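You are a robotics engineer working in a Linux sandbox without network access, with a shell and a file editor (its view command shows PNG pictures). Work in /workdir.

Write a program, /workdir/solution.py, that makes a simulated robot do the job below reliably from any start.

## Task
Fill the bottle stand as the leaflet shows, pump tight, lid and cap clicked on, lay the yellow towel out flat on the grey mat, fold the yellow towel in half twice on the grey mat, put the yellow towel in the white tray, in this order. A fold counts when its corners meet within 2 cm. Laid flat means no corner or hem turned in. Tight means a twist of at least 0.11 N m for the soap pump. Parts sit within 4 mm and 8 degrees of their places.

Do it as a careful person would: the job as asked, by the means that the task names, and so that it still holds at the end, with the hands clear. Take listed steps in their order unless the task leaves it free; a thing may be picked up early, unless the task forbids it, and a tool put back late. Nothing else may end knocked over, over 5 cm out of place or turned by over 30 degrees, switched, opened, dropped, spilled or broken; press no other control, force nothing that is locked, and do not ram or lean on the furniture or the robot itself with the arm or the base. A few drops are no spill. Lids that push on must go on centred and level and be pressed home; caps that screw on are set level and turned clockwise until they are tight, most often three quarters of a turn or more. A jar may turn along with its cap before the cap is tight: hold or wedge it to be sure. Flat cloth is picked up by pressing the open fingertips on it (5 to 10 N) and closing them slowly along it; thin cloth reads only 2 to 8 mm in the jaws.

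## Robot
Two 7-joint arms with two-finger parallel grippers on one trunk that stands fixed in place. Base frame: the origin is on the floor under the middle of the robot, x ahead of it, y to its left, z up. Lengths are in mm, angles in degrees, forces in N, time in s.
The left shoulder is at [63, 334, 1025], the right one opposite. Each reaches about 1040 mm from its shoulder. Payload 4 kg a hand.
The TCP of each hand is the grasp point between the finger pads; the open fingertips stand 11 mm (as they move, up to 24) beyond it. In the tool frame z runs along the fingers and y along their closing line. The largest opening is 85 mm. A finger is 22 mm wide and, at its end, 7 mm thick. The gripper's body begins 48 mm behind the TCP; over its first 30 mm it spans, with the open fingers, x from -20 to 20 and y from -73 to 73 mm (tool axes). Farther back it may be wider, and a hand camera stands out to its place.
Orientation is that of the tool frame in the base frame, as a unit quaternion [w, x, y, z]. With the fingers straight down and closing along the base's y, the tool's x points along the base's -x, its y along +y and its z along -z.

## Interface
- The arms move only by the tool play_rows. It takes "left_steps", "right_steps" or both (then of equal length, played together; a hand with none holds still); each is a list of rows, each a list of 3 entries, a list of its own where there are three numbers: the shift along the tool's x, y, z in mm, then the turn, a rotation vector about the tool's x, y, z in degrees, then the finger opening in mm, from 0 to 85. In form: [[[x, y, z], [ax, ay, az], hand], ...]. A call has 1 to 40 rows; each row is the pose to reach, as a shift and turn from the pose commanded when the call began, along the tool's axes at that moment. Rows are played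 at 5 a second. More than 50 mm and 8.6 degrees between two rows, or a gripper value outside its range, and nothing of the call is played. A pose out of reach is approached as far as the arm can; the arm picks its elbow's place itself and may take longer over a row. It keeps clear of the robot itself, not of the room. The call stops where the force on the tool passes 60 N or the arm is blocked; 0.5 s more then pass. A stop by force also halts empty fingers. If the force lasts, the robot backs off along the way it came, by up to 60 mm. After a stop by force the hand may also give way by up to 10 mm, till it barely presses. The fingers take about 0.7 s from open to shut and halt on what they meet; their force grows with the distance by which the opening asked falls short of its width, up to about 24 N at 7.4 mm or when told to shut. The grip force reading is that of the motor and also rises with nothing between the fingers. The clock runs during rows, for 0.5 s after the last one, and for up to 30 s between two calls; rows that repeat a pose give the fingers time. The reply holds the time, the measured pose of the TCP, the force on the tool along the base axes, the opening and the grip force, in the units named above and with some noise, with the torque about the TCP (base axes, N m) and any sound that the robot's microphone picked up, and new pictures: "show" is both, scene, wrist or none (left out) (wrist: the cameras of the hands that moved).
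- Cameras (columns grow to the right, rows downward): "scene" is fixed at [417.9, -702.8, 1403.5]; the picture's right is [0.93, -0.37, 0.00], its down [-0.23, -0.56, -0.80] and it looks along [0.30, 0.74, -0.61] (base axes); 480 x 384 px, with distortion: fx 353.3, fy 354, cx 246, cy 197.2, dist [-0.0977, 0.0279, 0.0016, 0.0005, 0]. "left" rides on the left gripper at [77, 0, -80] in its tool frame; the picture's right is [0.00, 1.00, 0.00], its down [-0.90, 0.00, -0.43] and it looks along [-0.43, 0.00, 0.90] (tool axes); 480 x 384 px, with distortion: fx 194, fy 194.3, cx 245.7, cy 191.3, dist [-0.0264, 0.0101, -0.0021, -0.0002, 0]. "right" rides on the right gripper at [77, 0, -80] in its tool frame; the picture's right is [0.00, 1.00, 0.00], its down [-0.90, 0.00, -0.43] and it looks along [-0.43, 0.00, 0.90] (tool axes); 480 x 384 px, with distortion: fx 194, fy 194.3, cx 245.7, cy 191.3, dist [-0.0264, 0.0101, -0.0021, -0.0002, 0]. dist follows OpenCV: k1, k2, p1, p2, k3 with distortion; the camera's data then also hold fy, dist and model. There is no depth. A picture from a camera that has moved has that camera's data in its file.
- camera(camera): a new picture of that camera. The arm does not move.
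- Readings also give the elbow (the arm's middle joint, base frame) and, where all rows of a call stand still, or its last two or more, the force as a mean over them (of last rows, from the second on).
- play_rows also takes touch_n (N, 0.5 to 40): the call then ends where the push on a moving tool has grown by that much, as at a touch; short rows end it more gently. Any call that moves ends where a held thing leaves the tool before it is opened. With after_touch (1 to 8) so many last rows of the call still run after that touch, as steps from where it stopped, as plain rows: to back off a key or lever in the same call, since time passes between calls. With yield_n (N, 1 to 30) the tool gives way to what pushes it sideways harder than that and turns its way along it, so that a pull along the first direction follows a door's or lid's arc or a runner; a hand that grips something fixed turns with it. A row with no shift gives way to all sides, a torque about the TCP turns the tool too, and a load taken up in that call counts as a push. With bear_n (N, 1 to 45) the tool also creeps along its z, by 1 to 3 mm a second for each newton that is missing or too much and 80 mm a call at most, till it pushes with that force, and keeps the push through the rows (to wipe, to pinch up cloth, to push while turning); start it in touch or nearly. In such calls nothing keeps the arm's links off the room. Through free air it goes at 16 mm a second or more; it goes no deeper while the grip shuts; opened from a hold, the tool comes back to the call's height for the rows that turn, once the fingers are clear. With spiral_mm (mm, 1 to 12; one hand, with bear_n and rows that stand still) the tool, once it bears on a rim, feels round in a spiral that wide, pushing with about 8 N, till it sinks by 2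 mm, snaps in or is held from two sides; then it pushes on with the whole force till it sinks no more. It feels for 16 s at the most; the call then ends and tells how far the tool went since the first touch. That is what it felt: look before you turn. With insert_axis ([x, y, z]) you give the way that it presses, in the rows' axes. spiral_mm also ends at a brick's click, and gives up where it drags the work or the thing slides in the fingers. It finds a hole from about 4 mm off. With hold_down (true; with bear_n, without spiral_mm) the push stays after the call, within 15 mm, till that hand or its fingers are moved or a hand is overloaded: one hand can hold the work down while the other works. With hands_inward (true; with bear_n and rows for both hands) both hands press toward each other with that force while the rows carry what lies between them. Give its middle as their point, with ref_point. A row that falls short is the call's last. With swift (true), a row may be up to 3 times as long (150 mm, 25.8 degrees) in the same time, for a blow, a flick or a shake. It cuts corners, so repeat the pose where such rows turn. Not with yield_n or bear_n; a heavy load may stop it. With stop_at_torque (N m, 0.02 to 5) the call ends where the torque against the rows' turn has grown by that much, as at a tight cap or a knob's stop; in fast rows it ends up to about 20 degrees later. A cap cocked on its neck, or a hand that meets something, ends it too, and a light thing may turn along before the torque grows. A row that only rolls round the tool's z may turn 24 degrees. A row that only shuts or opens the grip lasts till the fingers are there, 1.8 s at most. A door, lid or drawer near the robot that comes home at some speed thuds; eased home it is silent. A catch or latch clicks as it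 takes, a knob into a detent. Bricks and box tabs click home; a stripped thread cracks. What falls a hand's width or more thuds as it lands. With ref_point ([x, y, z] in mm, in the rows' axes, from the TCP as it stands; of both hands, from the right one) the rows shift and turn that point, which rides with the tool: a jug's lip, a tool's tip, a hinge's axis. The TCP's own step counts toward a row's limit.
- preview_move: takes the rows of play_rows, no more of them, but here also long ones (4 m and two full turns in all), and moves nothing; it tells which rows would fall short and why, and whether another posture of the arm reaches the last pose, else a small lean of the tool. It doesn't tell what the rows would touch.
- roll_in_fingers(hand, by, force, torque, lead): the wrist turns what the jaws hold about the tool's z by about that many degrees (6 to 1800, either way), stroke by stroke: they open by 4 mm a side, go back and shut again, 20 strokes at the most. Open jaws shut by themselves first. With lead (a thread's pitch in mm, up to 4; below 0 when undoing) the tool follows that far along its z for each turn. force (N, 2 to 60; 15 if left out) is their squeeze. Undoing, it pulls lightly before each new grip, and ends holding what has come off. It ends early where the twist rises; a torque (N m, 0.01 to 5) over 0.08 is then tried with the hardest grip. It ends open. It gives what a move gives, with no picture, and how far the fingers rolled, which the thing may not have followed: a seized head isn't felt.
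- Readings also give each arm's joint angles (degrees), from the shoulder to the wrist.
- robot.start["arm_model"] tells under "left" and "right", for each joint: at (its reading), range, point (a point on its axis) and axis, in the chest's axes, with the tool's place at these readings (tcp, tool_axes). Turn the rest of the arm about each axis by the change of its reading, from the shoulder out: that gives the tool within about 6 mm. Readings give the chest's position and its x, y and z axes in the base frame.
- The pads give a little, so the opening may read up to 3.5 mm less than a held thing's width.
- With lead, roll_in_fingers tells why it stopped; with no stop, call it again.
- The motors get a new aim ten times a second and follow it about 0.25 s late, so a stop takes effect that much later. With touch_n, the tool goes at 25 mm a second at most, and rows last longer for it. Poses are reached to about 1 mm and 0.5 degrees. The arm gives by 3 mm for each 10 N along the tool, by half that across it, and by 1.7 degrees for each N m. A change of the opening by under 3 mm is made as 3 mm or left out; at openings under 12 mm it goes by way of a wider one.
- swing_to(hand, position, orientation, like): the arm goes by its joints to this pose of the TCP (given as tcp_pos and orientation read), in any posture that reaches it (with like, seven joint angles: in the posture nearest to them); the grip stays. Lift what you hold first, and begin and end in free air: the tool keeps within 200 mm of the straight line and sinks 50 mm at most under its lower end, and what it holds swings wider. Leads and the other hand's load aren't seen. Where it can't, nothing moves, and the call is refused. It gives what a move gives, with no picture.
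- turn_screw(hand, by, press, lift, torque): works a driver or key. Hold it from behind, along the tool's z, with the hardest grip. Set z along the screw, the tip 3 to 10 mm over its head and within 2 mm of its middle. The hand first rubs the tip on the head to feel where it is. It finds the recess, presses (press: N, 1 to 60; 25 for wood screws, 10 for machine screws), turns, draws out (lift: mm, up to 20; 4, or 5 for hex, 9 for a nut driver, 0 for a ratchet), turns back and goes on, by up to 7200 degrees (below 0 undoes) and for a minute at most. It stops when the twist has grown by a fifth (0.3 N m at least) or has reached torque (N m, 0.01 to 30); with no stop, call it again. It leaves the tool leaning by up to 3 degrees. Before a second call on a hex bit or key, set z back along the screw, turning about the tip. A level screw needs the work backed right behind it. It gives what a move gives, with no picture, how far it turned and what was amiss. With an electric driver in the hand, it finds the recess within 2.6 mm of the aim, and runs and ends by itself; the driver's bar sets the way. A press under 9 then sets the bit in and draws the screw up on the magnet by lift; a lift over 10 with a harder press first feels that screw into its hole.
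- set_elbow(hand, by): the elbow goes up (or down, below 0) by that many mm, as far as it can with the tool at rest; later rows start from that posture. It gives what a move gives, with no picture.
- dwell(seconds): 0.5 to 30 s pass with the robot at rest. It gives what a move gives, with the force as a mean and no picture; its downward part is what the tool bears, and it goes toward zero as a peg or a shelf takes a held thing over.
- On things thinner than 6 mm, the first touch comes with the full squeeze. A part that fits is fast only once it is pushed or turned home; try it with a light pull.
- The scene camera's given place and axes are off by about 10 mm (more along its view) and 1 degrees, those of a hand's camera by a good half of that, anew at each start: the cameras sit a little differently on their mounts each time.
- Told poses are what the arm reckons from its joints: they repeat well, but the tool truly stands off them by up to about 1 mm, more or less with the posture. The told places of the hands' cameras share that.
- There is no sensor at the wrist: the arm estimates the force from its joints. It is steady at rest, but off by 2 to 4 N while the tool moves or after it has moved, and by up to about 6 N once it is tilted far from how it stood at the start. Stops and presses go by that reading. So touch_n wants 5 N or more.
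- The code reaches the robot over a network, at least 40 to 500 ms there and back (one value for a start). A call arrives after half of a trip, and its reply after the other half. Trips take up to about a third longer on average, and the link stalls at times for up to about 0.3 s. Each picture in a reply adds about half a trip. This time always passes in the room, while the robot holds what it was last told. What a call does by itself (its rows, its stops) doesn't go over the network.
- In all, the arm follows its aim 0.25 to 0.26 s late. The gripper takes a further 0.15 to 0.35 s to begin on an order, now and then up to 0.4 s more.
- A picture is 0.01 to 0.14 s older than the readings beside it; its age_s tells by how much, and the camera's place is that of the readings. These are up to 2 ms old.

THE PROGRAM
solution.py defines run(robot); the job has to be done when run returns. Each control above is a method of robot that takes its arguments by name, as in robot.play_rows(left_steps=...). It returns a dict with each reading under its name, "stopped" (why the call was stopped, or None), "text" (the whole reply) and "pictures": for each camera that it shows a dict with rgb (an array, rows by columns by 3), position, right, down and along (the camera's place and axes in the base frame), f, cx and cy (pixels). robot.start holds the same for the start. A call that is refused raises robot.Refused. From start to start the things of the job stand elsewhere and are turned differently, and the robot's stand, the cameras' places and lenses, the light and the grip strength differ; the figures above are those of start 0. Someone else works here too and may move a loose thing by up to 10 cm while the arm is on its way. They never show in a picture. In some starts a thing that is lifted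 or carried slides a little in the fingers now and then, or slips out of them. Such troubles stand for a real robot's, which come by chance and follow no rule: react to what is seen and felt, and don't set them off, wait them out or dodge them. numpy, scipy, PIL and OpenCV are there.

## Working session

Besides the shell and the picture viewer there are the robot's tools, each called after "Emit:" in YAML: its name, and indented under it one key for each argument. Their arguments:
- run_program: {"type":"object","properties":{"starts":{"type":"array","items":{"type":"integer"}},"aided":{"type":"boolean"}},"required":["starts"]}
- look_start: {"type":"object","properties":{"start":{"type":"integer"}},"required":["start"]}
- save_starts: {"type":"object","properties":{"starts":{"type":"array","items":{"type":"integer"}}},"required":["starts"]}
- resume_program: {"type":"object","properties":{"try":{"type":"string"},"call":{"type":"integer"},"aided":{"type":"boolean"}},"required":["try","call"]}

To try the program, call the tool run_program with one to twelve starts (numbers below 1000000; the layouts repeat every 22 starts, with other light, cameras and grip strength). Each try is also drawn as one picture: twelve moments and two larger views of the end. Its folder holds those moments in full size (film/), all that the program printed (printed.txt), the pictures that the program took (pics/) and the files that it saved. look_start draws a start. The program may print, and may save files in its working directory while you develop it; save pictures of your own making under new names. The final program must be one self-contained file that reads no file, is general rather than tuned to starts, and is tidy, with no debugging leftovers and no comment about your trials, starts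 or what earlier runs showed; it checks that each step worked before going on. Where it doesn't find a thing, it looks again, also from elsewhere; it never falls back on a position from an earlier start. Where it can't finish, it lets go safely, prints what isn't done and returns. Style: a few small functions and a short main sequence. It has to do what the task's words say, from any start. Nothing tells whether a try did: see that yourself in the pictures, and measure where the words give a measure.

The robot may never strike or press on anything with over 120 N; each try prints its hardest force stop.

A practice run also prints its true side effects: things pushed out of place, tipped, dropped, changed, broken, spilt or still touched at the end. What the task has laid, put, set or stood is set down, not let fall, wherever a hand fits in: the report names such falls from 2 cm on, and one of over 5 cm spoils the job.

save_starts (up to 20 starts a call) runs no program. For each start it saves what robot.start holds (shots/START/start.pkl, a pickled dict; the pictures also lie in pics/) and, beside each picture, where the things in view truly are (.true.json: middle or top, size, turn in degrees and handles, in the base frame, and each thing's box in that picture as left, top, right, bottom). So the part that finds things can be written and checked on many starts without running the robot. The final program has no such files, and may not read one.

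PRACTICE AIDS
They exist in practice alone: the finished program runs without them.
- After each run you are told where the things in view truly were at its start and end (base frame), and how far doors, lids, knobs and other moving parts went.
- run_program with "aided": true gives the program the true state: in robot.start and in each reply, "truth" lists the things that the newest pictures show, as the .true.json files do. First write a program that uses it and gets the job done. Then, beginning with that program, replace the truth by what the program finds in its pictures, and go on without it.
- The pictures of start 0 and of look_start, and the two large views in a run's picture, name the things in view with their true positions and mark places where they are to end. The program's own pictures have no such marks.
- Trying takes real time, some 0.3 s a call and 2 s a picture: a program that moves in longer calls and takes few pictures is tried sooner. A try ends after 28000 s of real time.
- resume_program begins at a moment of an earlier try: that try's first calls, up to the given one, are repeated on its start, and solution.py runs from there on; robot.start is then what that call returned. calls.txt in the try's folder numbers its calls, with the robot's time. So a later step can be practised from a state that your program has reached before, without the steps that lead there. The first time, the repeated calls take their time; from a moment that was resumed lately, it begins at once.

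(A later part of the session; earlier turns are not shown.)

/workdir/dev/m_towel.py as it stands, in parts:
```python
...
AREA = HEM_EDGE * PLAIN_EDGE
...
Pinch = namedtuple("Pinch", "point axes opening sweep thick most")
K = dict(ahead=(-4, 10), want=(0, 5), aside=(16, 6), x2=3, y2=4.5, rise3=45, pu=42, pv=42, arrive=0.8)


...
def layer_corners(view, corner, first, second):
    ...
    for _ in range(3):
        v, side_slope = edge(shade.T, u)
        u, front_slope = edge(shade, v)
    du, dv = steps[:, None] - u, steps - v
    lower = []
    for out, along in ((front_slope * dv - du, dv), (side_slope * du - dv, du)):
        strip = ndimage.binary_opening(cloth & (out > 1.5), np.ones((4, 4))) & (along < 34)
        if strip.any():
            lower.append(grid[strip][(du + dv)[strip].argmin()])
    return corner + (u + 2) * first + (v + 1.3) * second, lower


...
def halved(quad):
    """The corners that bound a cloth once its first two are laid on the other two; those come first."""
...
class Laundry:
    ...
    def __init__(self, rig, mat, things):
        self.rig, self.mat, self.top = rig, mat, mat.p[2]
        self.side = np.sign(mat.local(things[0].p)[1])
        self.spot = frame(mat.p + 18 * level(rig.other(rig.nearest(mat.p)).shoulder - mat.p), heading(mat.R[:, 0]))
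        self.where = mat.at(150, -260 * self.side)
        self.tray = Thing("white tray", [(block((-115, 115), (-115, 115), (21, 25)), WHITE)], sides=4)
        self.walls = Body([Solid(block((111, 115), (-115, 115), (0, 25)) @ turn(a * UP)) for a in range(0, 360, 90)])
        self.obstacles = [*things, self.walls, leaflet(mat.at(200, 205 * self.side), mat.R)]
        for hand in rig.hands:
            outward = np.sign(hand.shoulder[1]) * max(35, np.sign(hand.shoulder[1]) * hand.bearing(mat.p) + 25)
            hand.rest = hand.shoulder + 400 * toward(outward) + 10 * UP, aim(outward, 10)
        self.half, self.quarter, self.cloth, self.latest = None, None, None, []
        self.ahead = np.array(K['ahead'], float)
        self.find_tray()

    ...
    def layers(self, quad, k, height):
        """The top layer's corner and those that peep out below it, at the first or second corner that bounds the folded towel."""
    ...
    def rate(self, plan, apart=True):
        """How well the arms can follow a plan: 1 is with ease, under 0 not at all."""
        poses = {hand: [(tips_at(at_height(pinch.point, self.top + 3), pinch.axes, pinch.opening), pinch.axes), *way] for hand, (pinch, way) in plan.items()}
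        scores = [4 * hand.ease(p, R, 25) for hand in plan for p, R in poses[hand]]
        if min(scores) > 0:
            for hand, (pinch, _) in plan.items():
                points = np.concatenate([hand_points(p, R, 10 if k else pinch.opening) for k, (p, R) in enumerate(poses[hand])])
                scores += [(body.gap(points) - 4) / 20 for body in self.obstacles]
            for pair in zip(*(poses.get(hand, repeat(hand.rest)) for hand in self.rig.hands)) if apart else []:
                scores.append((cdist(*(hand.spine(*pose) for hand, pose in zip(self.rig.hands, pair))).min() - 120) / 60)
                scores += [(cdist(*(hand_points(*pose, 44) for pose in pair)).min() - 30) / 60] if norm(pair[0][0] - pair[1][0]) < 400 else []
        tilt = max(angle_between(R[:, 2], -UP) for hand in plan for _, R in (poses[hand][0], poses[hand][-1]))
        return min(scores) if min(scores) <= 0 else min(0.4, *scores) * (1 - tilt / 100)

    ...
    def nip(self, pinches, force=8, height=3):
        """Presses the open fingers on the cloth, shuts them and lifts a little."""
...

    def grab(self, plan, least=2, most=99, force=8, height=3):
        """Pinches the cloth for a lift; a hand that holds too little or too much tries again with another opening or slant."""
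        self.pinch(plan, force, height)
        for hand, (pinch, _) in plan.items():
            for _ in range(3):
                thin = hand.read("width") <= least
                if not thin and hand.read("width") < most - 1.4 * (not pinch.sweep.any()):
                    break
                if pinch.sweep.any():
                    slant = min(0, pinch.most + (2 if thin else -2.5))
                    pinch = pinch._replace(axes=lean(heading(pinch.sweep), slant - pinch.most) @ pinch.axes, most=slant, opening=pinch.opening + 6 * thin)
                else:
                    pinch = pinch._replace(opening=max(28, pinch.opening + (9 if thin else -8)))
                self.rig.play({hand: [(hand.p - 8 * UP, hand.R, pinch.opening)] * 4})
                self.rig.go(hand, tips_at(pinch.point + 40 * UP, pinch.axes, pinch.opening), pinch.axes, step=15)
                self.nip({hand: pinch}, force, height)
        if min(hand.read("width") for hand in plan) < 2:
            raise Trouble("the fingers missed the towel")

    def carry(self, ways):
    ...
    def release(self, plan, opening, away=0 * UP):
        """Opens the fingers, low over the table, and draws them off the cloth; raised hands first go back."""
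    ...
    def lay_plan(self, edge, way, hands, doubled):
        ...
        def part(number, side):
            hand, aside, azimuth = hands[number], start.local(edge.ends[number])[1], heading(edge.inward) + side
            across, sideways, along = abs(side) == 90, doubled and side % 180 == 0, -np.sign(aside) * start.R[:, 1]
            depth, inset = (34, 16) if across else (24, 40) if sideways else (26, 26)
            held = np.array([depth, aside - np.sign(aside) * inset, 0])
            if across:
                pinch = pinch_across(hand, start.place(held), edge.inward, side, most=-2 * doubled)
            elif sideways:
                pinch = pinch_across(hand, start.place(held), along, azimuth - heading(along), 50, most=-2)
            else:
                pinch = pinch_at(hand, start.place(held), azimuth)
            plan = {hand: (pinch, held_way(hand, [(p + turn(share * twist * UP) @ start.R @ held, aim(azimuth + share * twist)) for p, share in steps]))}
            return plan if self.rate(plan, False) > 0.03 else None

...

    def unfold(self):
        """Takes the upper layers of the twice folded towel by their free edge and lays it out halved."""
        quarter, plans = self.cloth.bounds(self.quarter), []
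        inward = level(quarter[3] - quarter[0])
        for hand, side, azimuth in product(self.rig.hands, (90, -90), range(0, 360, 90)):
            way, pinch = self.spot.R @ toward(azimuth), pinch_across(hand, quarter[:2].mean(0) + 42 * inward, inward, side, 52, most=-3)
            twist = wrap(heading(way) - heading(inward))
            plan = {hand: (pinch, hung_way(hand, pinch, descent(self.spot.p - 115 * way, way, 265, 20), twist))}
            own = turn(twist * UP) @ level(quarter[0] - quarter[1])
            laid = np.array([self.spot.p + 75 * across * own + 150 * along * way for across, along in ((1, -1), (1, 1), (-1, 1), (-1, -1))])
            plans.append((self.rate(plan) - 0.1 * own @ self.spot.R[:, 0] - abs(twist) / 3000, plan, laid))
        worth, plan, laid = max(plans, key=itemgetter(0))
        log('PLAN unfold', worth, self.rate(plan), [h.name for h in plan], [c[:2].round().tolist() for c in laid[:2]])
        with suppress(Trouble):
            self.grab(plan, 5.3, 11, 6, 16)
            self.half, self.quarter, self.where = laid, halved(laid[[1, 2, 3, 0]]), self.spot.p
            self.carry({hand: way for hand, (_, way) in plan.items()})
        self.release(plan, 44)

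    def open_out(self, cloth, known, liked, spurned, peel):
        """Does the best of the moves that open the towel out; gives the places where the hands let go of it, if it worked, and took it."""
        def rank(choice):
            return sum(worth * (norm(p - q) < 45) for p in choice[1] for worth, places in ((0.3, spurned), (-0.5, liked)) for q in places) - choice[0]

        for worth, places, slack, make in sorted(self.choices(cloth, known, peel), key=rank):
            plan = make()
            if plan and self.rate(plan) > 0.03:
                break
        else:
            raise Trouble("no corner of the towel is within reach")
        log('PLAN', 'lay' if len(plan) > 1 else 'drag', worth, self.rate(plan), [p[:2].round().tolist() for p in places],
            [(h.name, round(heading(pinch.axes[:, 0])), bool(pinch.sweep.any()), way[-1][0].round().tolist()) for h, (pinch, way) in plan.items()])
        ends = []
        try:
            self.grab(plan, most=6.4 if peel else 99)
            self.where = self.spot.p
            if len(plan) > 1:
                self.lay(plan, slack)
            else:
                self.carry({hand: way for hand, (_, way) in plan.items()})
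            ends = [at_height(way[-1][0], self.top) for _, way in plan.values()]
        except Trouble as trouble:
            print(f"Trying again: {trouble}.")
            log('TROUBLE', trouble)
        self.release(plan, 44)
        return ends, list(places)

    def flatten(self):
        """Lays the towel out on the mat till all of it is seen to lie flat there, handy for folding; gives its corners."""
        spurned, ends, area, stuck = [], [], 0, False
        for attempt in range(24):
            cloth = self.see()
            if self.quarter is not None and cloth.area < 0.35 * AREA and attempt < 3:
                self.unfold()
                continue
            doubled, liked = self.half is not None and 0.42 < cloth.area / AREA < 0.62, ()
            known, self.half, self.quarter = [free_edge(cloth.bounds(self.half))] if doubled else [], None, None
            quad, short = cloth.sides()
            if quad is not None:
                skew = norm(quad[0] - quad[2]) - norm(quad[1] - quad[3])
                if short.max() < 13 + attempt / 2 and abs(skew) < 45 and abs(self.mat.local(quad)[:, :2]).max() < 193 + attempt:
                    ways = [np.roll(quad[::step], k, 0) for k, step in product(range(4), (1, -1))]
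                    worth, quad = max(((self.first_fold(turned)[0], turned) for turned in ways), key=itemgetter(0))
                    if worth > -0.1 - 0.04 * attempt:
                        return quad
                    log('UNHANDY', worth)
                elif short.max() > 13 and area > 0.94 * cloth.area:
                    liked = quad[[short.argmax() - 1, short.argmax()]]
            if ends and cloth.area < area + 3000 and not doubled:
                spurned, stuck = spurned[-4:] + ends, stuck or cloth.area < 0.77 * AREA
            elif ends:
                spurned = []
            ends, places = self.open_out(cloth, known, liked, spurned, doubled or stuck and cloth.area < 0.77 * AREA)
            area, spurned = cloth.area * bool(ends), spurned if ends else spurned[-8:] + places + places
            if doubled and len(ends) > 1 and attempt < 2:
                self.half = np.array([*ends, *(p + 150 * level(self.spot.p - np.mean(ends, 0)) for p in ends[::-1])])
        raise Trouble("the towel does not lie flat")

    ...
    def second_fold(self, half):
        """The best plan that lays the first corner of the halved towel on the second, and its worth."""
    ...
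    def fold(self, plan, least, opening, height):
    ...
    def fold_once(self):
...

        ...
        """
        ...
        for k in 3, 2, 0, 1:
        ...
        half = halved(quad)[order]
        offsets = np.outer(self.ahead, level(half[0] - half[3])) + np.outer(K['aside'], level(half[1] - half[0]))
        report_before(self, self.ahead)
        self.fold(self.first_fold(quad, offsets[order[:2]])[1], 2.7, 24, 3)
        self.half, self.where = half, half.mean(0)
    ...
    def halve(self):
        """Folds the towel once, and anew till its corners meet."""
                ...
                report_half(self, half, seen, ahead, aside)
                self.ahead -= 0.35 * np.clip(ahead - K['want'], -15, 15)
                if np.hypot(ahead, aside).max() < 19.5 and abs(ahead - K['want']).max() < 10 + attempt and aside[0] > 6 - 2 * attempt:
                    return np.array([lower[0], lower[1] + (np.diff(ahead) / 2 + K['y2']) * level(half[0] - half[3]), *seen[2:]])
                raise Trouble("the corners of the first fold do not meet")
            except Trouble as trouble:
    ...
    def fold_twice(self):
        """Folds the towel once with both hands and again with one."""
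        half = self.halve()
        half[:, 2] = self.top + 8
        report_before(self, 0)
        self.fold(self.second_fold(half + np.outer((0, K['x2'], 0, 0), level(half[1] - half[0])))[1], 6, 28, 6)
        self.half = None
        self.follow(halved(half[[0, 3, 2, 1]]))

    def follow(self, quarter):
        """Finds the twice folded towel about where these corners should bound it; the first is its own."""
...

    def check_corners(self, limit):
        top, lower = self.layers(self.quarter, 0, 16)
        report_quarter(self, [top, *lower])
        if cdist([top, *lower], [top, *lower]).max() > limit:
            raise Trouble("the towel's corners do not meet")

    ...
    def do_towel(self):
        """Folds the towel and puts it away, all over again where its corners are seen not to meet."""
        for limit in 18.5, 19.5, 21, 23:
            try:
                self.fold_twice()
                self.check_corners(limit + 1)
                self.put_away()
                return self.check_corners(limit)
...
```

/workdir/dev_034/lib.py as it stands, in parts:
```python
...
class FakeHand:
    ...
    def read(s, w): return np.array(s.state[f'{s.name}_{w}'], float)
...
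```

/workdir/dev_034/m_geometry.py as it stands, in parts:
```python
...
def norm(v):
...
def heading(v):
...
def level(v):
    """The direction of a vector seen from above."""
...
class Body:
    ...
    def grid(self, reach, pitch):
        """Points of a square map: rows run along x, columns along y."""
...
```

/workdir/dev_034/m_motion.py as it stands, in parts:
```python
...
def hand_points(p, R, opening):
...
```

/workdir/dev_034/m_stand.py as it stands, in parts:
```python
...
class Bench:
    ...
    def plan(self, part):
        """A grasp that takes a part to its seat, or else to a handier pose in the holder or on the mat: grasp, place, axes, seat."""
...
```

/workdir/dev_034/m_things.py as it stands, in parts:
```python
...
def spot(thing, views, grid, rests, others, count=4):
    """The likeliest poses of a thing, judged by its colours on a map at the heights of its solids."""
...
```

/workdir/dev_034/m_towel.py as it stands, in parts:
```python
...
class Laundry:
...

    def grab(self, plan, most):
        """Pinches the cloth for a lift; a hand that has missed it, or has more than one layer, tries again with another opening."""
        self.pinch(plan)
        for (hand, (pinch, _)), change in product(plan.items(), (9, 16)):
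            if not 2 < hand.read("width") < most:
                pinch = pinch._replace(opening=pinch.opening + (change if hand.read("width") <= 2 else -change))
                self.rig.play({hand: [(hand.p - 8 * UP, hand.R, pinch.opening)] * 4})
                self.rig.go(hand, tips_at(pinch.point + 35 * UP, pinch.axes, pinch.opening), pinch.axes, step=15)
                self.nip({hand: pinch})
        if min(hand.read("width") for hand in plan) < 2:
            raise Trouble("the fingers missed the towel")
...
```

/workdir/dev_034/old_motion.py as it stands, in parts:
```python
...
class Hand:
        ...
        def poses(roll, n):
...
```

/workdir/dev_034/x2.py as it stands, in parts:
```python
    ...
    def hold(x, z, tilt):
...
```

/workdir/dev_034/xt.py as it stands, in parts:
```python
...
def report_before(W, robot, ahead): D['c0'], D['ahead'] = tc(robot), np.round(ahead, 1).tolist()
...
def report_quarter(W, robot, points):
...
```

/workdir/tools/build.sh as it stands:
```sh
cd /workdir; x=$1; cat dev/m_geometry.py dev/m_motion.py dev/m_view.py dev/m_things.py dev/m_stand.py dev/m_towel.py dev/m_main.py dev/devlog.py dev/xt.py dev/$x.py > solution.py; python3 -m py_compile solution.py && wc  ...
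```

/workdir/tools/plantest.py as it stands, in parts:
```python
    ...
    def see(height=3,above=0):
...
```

View /tmp/a.png

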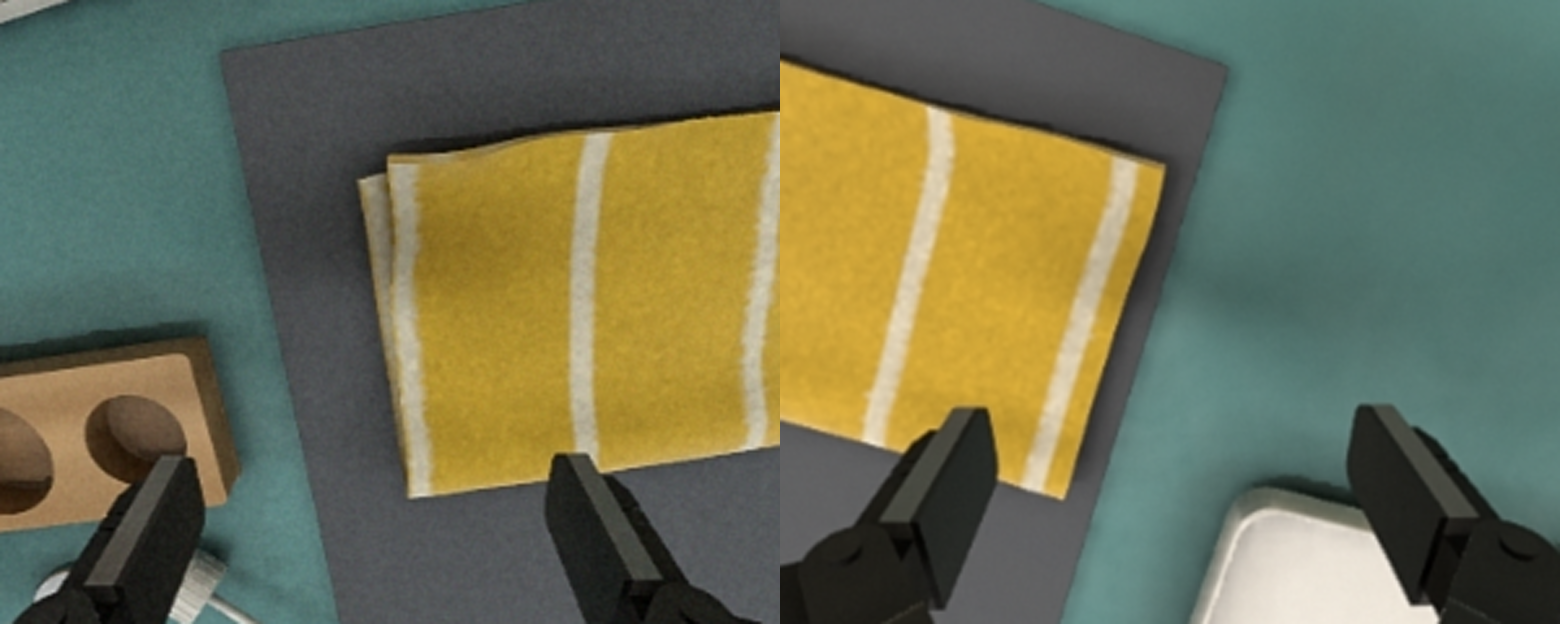

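```bash
cd /workdir && mkdir -p dev_035 && cp dev/*.py dev_035/ && python3 - <<'E'
s=open('dev/m_towel.py').read()
def R(a,b):
    global s
    assert s.count(a)==1,(s.count(a),a)
    s=s.replace(a,b)
R("K = dict(ahead=(-4, 10), want=(0, 5), aside=(16, 6), x2=3, y2=4.5, rise3=45, pu=42, pv=42, arrive=0.8)\n",
  "ONE_LAYER = 4.6\nOVERLAY = np.array([(0, 6), (14.5, 5.5)])\nK = dict(x2=-8.5, y2=5.5, rise3=60, pu=17, pv=70, arrive=0.8)\n")
R("""            lower.append(grid[strip][(du + dv)[strip].argmin()])
    return corner + (u + 2) * first + (v + 1.3) * second, lower""",
"""            lower.append(grid[strip][(du + dv)[strip].argmin()])
    return corner + (u + 2) * first + (v + 1.3) * second, sorted(lower, key=lambda p: p @ (first + second))""")
R("        self.ahead = np.array(K['ahead'], float)\n", "        self.aims = np.array([(-4.5, 14), (18.5, 8)])\n")
R("""                points = np.concatenate([hand_points(p, R, 10 if k else pinch.opening) for k, (p, R) in enumerate(poses[hand])])
""","""                swept = pinch.point + np.linspace(-0.5, 0.5, 9)[:, None] * pinch.opening * pinch.axes[:, 1]
                points = np.concatenate([swept, *(hand_points(p, R, 10 if k else pinch.opening) for k, (p, R) in enumerate(poses[hand]))])
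""")
R('''    def grab(self, plan, least=2, most=99, force=8, height=3):
        """Pinches the cloth for a lift; a hand that holds too little or too much tries again with another opening or slant."""
        self.pinch(plan, force, height)
        for hand, (pinch, _) in plan.items():
            for _ in range(3):
                thin = hand.read("width") <= least
                if not thin and hand.read("width") < most - 1.4 * (not pinch.sweep.any()):
                    break
                if pinch.sweep.any():
                    slant = min(0, pinch.most + (2 if thin else -2.5))''',
'''    def grab(self, plan, most):
        """Pinches the cloth for a lift; a hand that holds too little or too much tries again with another opening or slant."""
        self.pinch(plan)
        for hand, (pinch, _) in plan.items():
            for _ in range(3):
                thin = hand.read("width") <= 2
                if not thin and hand.read("width") < most:
                    break
                if pinch.sweep.any():
                    slant = min(0, pinch.most + (2 if thin else -2))''')
R("                self.nip({hand: pinch}, force, height)\n        if min(hand.read(\"width\") for hand in plan) < 2:", "                self.nip({hand: pinch})\n        if min(hand.read(\"width\") for hand in plan) < 2:")
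R("edge.inward, side, most=-2 * doubled)", "edge.inward, side, most=-3 * doubled)")
R("azimuth - heading(along), 50, most=-2)", "azimuth - heading(along), 50, most=-2.7)")
R("self.grab(plan, most=6.4 if peel else 99)", "self.grab(plan, ONE_LAYER if peel else 9)")
R("    def unfold(self):", "    def unfold(self, slant):")
R("inward, side, 52, most=-3)", "inward, side, 52, most=slant)")
R("""        with suppress(Trouble):
            self.grab(plan, 5.3, 11, 6, 16)
            self.half, self.quarter, self.where = laid, halved(laid[[1, 2, 3, 0]]), self.spot.p
            self.carry({hand: way for hand, (_, way) in plan.items()})
        self.release(plan, 44)
""","""        held = 0
        with suppress(Trouble):
            held = self.pinch(plan, 6, 16)
            if held > ONE_LAYER:
                self.half, self.quarter, self.where = laid, halved(laid[[1, 2, 3, 0]]), self.spot.p
                self.carry({hand: way for hand, (_, way) in plan.items()})
        self.release(plan, 44)
        return slant - 0.7 if held > ONE_LAYER else slant + 1.2
""")
R('"""Takes the upper layers of the twice folded towel by their free edge and lays it out halved."""',
  '"""Takes the upper layers of the twice folded towel by their free edge and lays it out halved; gives the slant for another try."""')
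R("(norm(p - q) < 45) for p in choice[1]", "(norm(p - q) < 60) for p in choice[1]")
R("""        spurned, ends, area, stuck = [], [], 0, False
        for attempt in range(24):
            cloth = self.see()
            if self.quarter is not None and cloth.area < 0.35 * AREA and attempt < 3:
                self.unfold()
                continue
            doubled, liked = self.half is not None and 0.42 < cloth.area / AREA < 0.62, ()
""","""        self.unfold()
        spurned, ends, area, stuck = [], [], 0, False
        for attempt in range(24):
            cloth = self.see() if attempt else self.cloth
            doubled, liked = self.half is not None and 0.38 < cloth.area / AREA < 0.62, ()
""")
R("if doubled and len(ends) > 1 and attempt < 2:", "if doubled and len(ends) > 1 and attempt < 3:")
R("    def unfold(self, slant):\n", "    def lift_flap(self, slant):\n")
R("""        return slant - 0.7 if held > ONE_LAYER else slant + 1.2
""","""        return held > ONE_LAYER

    def unfold(self):
        \"\"\"Looks at the towel and undoes its second fold, if it has one.\"\"\"
        slant = -3.5
        for _ in range(4):
            if self.see().area > 0.35 * AREA or self.quarter is None:
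                return
            slant += -0.7 if self.lift_flap(slant) else 1.2
        self.see()
""")
R("lays it out halved; gives the slant for another try.", "lays it out halved; tells if it had hold.")
R("""        offsets = np.outer(self.ahead, level(half[0] - half[3])) + np.outer(K['aside'], level(half[1] - half[0]))
        report_before(self, self.ahead)
""","""        offsets = self.aims.T @ np.array([level(half[0] - half[3]), level(half[1] - half[0])])
        report_before(self, self.aims)
""")
R("""        \"\"\"Folds the towel once, and anew till its corners meet.\"\"\"""", """        \"\"\"Folds the towel once, and anew till its corners meet; gives the corners for the second fold and the two that it will cover.\"\"\"""")
R("""                self.ahead -= 0.35 * np.clip(ahead - K['want'], -15, 15)
                if np.hypot(ahead, aside).max() < 19.5 and abs(ahead - K['want']).max() < 10 + attempt and aside[0] > 6 - 2 * attempt:
                    return np.array([lower[0], lower[1] + (np.diff(ahead) / 2 + K['y2']) * level(half[0] - half[3]), *seen[2:]])
""","""                self.aims -= np.clip([ahead, aside] - OVERLAY, -8, 8) * [[0.25], [0.5]]
                if np.hypot(ahead, aside).max() < 19.5 and abs(ahead - OVERLAY[0]).max() < 13 + attempt and aside[0] > 6 - 2 * attempt:
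                    axes = np.array([level(half[0] - half[3]), level(half[1] - half[0])])
                    goal = lower[1] + ((ahead[1] - ahead[0]) / 2 + K['y2'] - 3, aside.mean() + K['x2']) @ axes
                    return np.array([lower[0], goal, *seen[2:]]), [lower[1], lower[1] + (ahead[1], aside[1]) @ axes]
""")
R("""        half = self.halve()
        half[:, 2] = self.top + 8
        report_before(self, 0)
        self.fold(self.second_fold(half + np.outer((0, K['x2'], 0, 0), level(half[1] - half[0])))[1], 6, 28, 6)
        self.half = None
        self.follow(halved(half[[0, 3, 2, 1]]))
""","""        half, covered = self.halve()
        half[:, 2] = self.top + 8
        report_before(self, 0)
        self.fold(self.second_fold(half)[1], 6, 28, 6)
        self.half = None
        self.follow(halved(half[[0, 3, 2, 1]]))
        self.check_corners(23, covered)
""")
R("""    def check_corners(self, limit):
        top, lower = self.layers(self.quarter, 0, 16)
        report_quarter(self, [top, *lower])
        if cdist([top, *lower], [top, *lower]).max() > limit:
""","""    def check_corners(self, limit, covered=()):
        top, lower = self.layers(self.quarter, 0, 16)
        corners = np.array([top, *lower, *covered])[:, :2]
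        report_quarter(self, [top, *lower, *covered])
        if cdist(corners, corners).max() > limit:
""")
R("""        for limit in 18.5, 19.5, 21, 23:
            try:
                self.fold_twice()
                self.check_corners(limit + 1)
""","""        for limit in 20, 20.5, 21, 21, 22:
            try:
                self.fold_twice()
""")
open('dev/m_towel.py','w').write(s)
E
grep -n "y2" dev/m_towel.py | cut -c1-160; cat dev/m_main.py; grep -n "def click" -A45 dev/m_stand.py; cat tools/plantest.py
```

```text
14:K = dict(x2=-8.5, y2=5.5, rise3=60, pu=17, pv=70, arrive=0.8)
607:                    goal = lower[1] + ((ahead[1] - ahead[0]) / 2 + K['y2'] - 3, aside.mean() + K['x2']) @ axes


# ---------------------------------------------------------------- the job

def get_ready(rig):
    """Finds the mat and calibrates the hands' cameras on it; gives the mat and the views taken."""
    for hand in rig.hands:
        rig.swing(hand, *hand.rest)
    mat, views = find_mat(rig), []
    for hand in reversed(rig.hands):
        if norm(hand.shoulder - mat.p) < 900:
            views += calibrate(hand, mat)
            rig.fly(hand, *hand.rest, 85, mat.p[2] + 190)
    return mat, views


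def clear_hands(rig):
    """Takes both hands, open, up and back to their rests."""
    for hand in rig.hands:
        with suppress(Trouble):
            if norm(hand.p - hand.rest[0]) > 20:
                rig.go(hand, opening=85)
                rig.fly(hand, *hand.rest, 85, TABLE_GUESS + 200)


def do_job(rig):
    """Does the steps in their order; gives those that are not done."""
    mat, views = get_ready(rig)
    bench, undone = Bench(rig, mat, views), []
    bench.survey()
    steps = [(f"the {part.name} is not in its place", partial(bench.bring, part)) for part in (bench.jar, bench.gargle, bench.soap)]
    steps += [("the soap pump is not tight", bench.tighten)]
    steps += [(f"the {part.name} is not clicked on", partial(bench.click, part)) for part in (bench.lid, bench.cap)]
    steps += [("the towel is not folded and in the tray", lambda: Laundry(rig, mat, bench.others()).do_towel())]
    for lack, step in steps:
        try:
            step()
        except Trouble as trouble:
            undone.append(f"{lack} ({trouble})")
            clear_hands(rig)
    return undone


def run(robot):
    rig = Rig(robot)
    try:
        undone = do_job(rig)
    except Trouble as trouble:
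        undone = [f"no step was begun ({trouble})"]
    clear_hands(rig)
    print("Not done: " + "; ".join(undone) + "." if undone else "The job is done.")
414:    def click(self, part):
415-        """Sets a lid or cap on and presses it with the shut fingers till it is heard to snap."""
416-        hand, rig, snaps = self.hand, self.rig, self.rig.snaps
417-        self.bring(part)
418-        top = part.at(0, 0, part.local(part.points())[:, 2].max())
419-        poses = [(top - tip_length(0) * R[:, 2], R) for R in (aim(azimuth, tilt) for azimuth in range(0, 360, 15) for tilt in (0, 5, 10, 20))]
420-        p, R = max(poses, key=lambda pose: self.rate(*pose, 0, 30, self.obstacles(part, self.seats[part].base)))
421-        rig.fly(hand, p + 20 * UP, hand.within_reach(p + 20 * UP, R), 0, self.table + HEADROOM + 30)
422-        rig.go(hand, p + 8 * UP, R)
423-        rig.feel(hand, p - 8 * UP)
424-        log('TOP', part.name, (hand.p + tip_length(0) * hand.R[:, 2])[2] - self.table - 6, hand.read('ft_force'), R[:, 2])
425-        for force in (16, 24, 32, 42):
426-            rig.press(hand, force, 6)
427-            log('TOP', force, rig.snaps - snaps, (hand.p + tip_length(0) * hand.R[:, 2])[2] - self.table - 6, hand.read('ft_force'))
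428-            if rig.snaps > snaps:
429-                break
430-        rig.go(hand, hand.p + 45 * UP, step=10)
431-        self.let_go()
432-
433-    def stroke(self, by):
434-        """Turns the pump's collar by up to that many degrees, the fingers clear of the nozzle even if they slip; tells how far."""
435-        hand, rig, pump = self.hand, self.rig, self.pump
436-        bearing, (height, depth, width) = hand.bearing(pump.p), pump.grips[0]
437-
438-        def pose(azimuth, tilt):
439-            R = aim(bearing + azimuth, tilt)
440-            return self.soap.at(0, 0, 92 + height) - (tip_length(width) - depth) * R[:, 2], R
441-
442-        tilt = max(range(0, 36, 3), key=lambda t: min(0.15, *(hand.ease(*pose(a, t)) for a in (-STROKE, 0, STROKE))))
443-        nozzle = heading(pump.R[:, 0]) - bearing
444-        first = min((a for a in range(-STROKE, STROKE + 1) if all(abs(wrap(nozzle - a + slip, 180)) < NOZZLE_PLAY for slip in (0, SLIP))),
445-                    key=lambda a: abs(a + by / 2))
446-        last, (p, R) = np.clip(first + by, -STROKE, STROKE), pose(first, tilt)
447-        if norm(hand.p - p) > 45:
448-            rig.fly(hand, p + 50 * UP, hand.within_reach(p + 50 * UP, R), 85, self.table + HEADROOM + 30)
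449-            rig.follow({hand: [(q, hand.within_reach(q, R), None) for q in np.linspace(p + 40 * UP, p, 4)]})
450-        else:
451-            back = (pose(a, tilt) for a in np.linspace(wrap(heading(hand.R[:, 0]) - bearing), first, 8))
452-            rig.follow({hand: [(q + 6 * UP, axes, 85) for q, axes in back]})
453-        rig.go(hand, p, R)
454-        rig.go(hand, opening=0)
455-        log('STROKE', by, tilt, first, 'nozzle', wrap(heading(pump.R[:, 0])), hand.read('width'), hand.read('ft_force'), hand.p - p)
456-        if abs(hand.read("width") - width) > 3:
457-            raise Trouble("the fingers missed the pump's collar")
458-        start, azimuths = hand.R, np.r_[first, first, np.linspace(first, last, 2 + int(abs(last - first) / 4.5)), last]
459-        stop = rig.play({hand: [(*pose(a, tilt), 0) for a in azimuths]}, bear_n=8, insert_axis=(-UP @ hand.R).tolist(), stop_at_torque=0.6)
import sys,time,types; sys.path.insert(0,'/workdir/tools')
from ortho import *
ns['log']=lambda *a: print('   ',*a) if a[0][:4] in('PLAN','TROU','UNHA') else None
for k in 'seen before half quarter tray pass'.split(): ns['report_'+k]=lambda *a: None
globals().update(ns)
def setup(n,dx=0,dy=0):
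    s,T=shot(n); rig=Rig(types.SimpleNamespace(start=s))
    mat=frame(T['grey mat']['top'],T['grey mat']['yaw']+90); face_away(mat,90)
    things=make_things(); stand,soap,jar,gargle,cap,lid,pump,holder=things
    stand.p=at_height(mat.at(45,323),740); stand.R=mat.R
    for t,o in ((soap,(0,65,6)),(jar,(0,-2.5,6)),(gargle,(0,-69,6)),(cap,(0,-69,74)),(pump,(0,65,95))): t.p=stand.place(np.array(o,float)); t.R=mat.R
    Laundry.find_tray=lambda s: None; W=Laundry(rig,mat,[stand,soap,jar,gargle,cap,pump]); W.walls.p=W.tray.p=at_height(T['white tray']['top'],740); W.walls.R=W.tray.R=turn(T['white tray']['yaw']*UP)
    def play(tracks,**k):
        for h,t in tracks.items(): h.p,h.R,h.opening=t[-1]
    def fly(h,p,R,o,z): h.p,h.R=p,R
    rig.play,rig.fly=play,fly
    for h in rig.hands: h.read=lambda what: np.float64(6.2) if what=='width' else np.zeros(3); h.mount=np.ones(6)
    W.close_corner=lambda h,c: c
    quad=np.array([W.spot.at(a*146+dx,b*156+dy,3) for a,b in ((-1,-1),(1,-1),(1,1),(-1,1))])
    def see(height=3,above=0):
        W.cloth=types.SimpleNamespace(area=AREA*{3:1,8:.5,14:.25}[height],bounds=lambda q:q,sides=lambda:(quad,np.zeros(4))); return W.cloth
    W.see=see
    W.layers=lambda q,k,z:(q[k]+(12*level(q[1]-q[0]) if z==10 else 0),[q[k]])
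    return W,T
exec(open('/workdir/dev/x23.py').read().split('\n')[1])
if __name__=='__main__':
  for n in (0,18,21,5):
    W,T=setup(n); print('START',n,W.tray.p,T['white tray']['yaw']); t0=time.time()
    half=W.halve(); h0=W.half.copy()
    cl=types.SimpleNamespace(middle=h0.mean(0),edges=lambda:[],corners=[])
    W.open_out(cl,[free_edge(h0)],(),[],True)
    W.fold_twice(); q=W.quarter.copy(); print('   chir',np.sign(cross(q[0]-q[1],q[0]-q[3])[2]),W.mat.local(q)[:,:2].round().tolist())
    for v in sys.argv[1]:
        K.update({'arrive':0.8,**LIFTS[v]}); W.quarter=q.copy(); print('  ',v)
        try: W.put_away(); print('    %.1f s'%(time.time()-t0), W.tray.local(W.quarter)[:,:2].round().tolist())
        except Trouble as e: print(e)
    W.unfold(); h0=W.half.copy(); cl.middle=h0.mean(0); W.open_out(cl,[free_edge(h0)],(),[],True)
```

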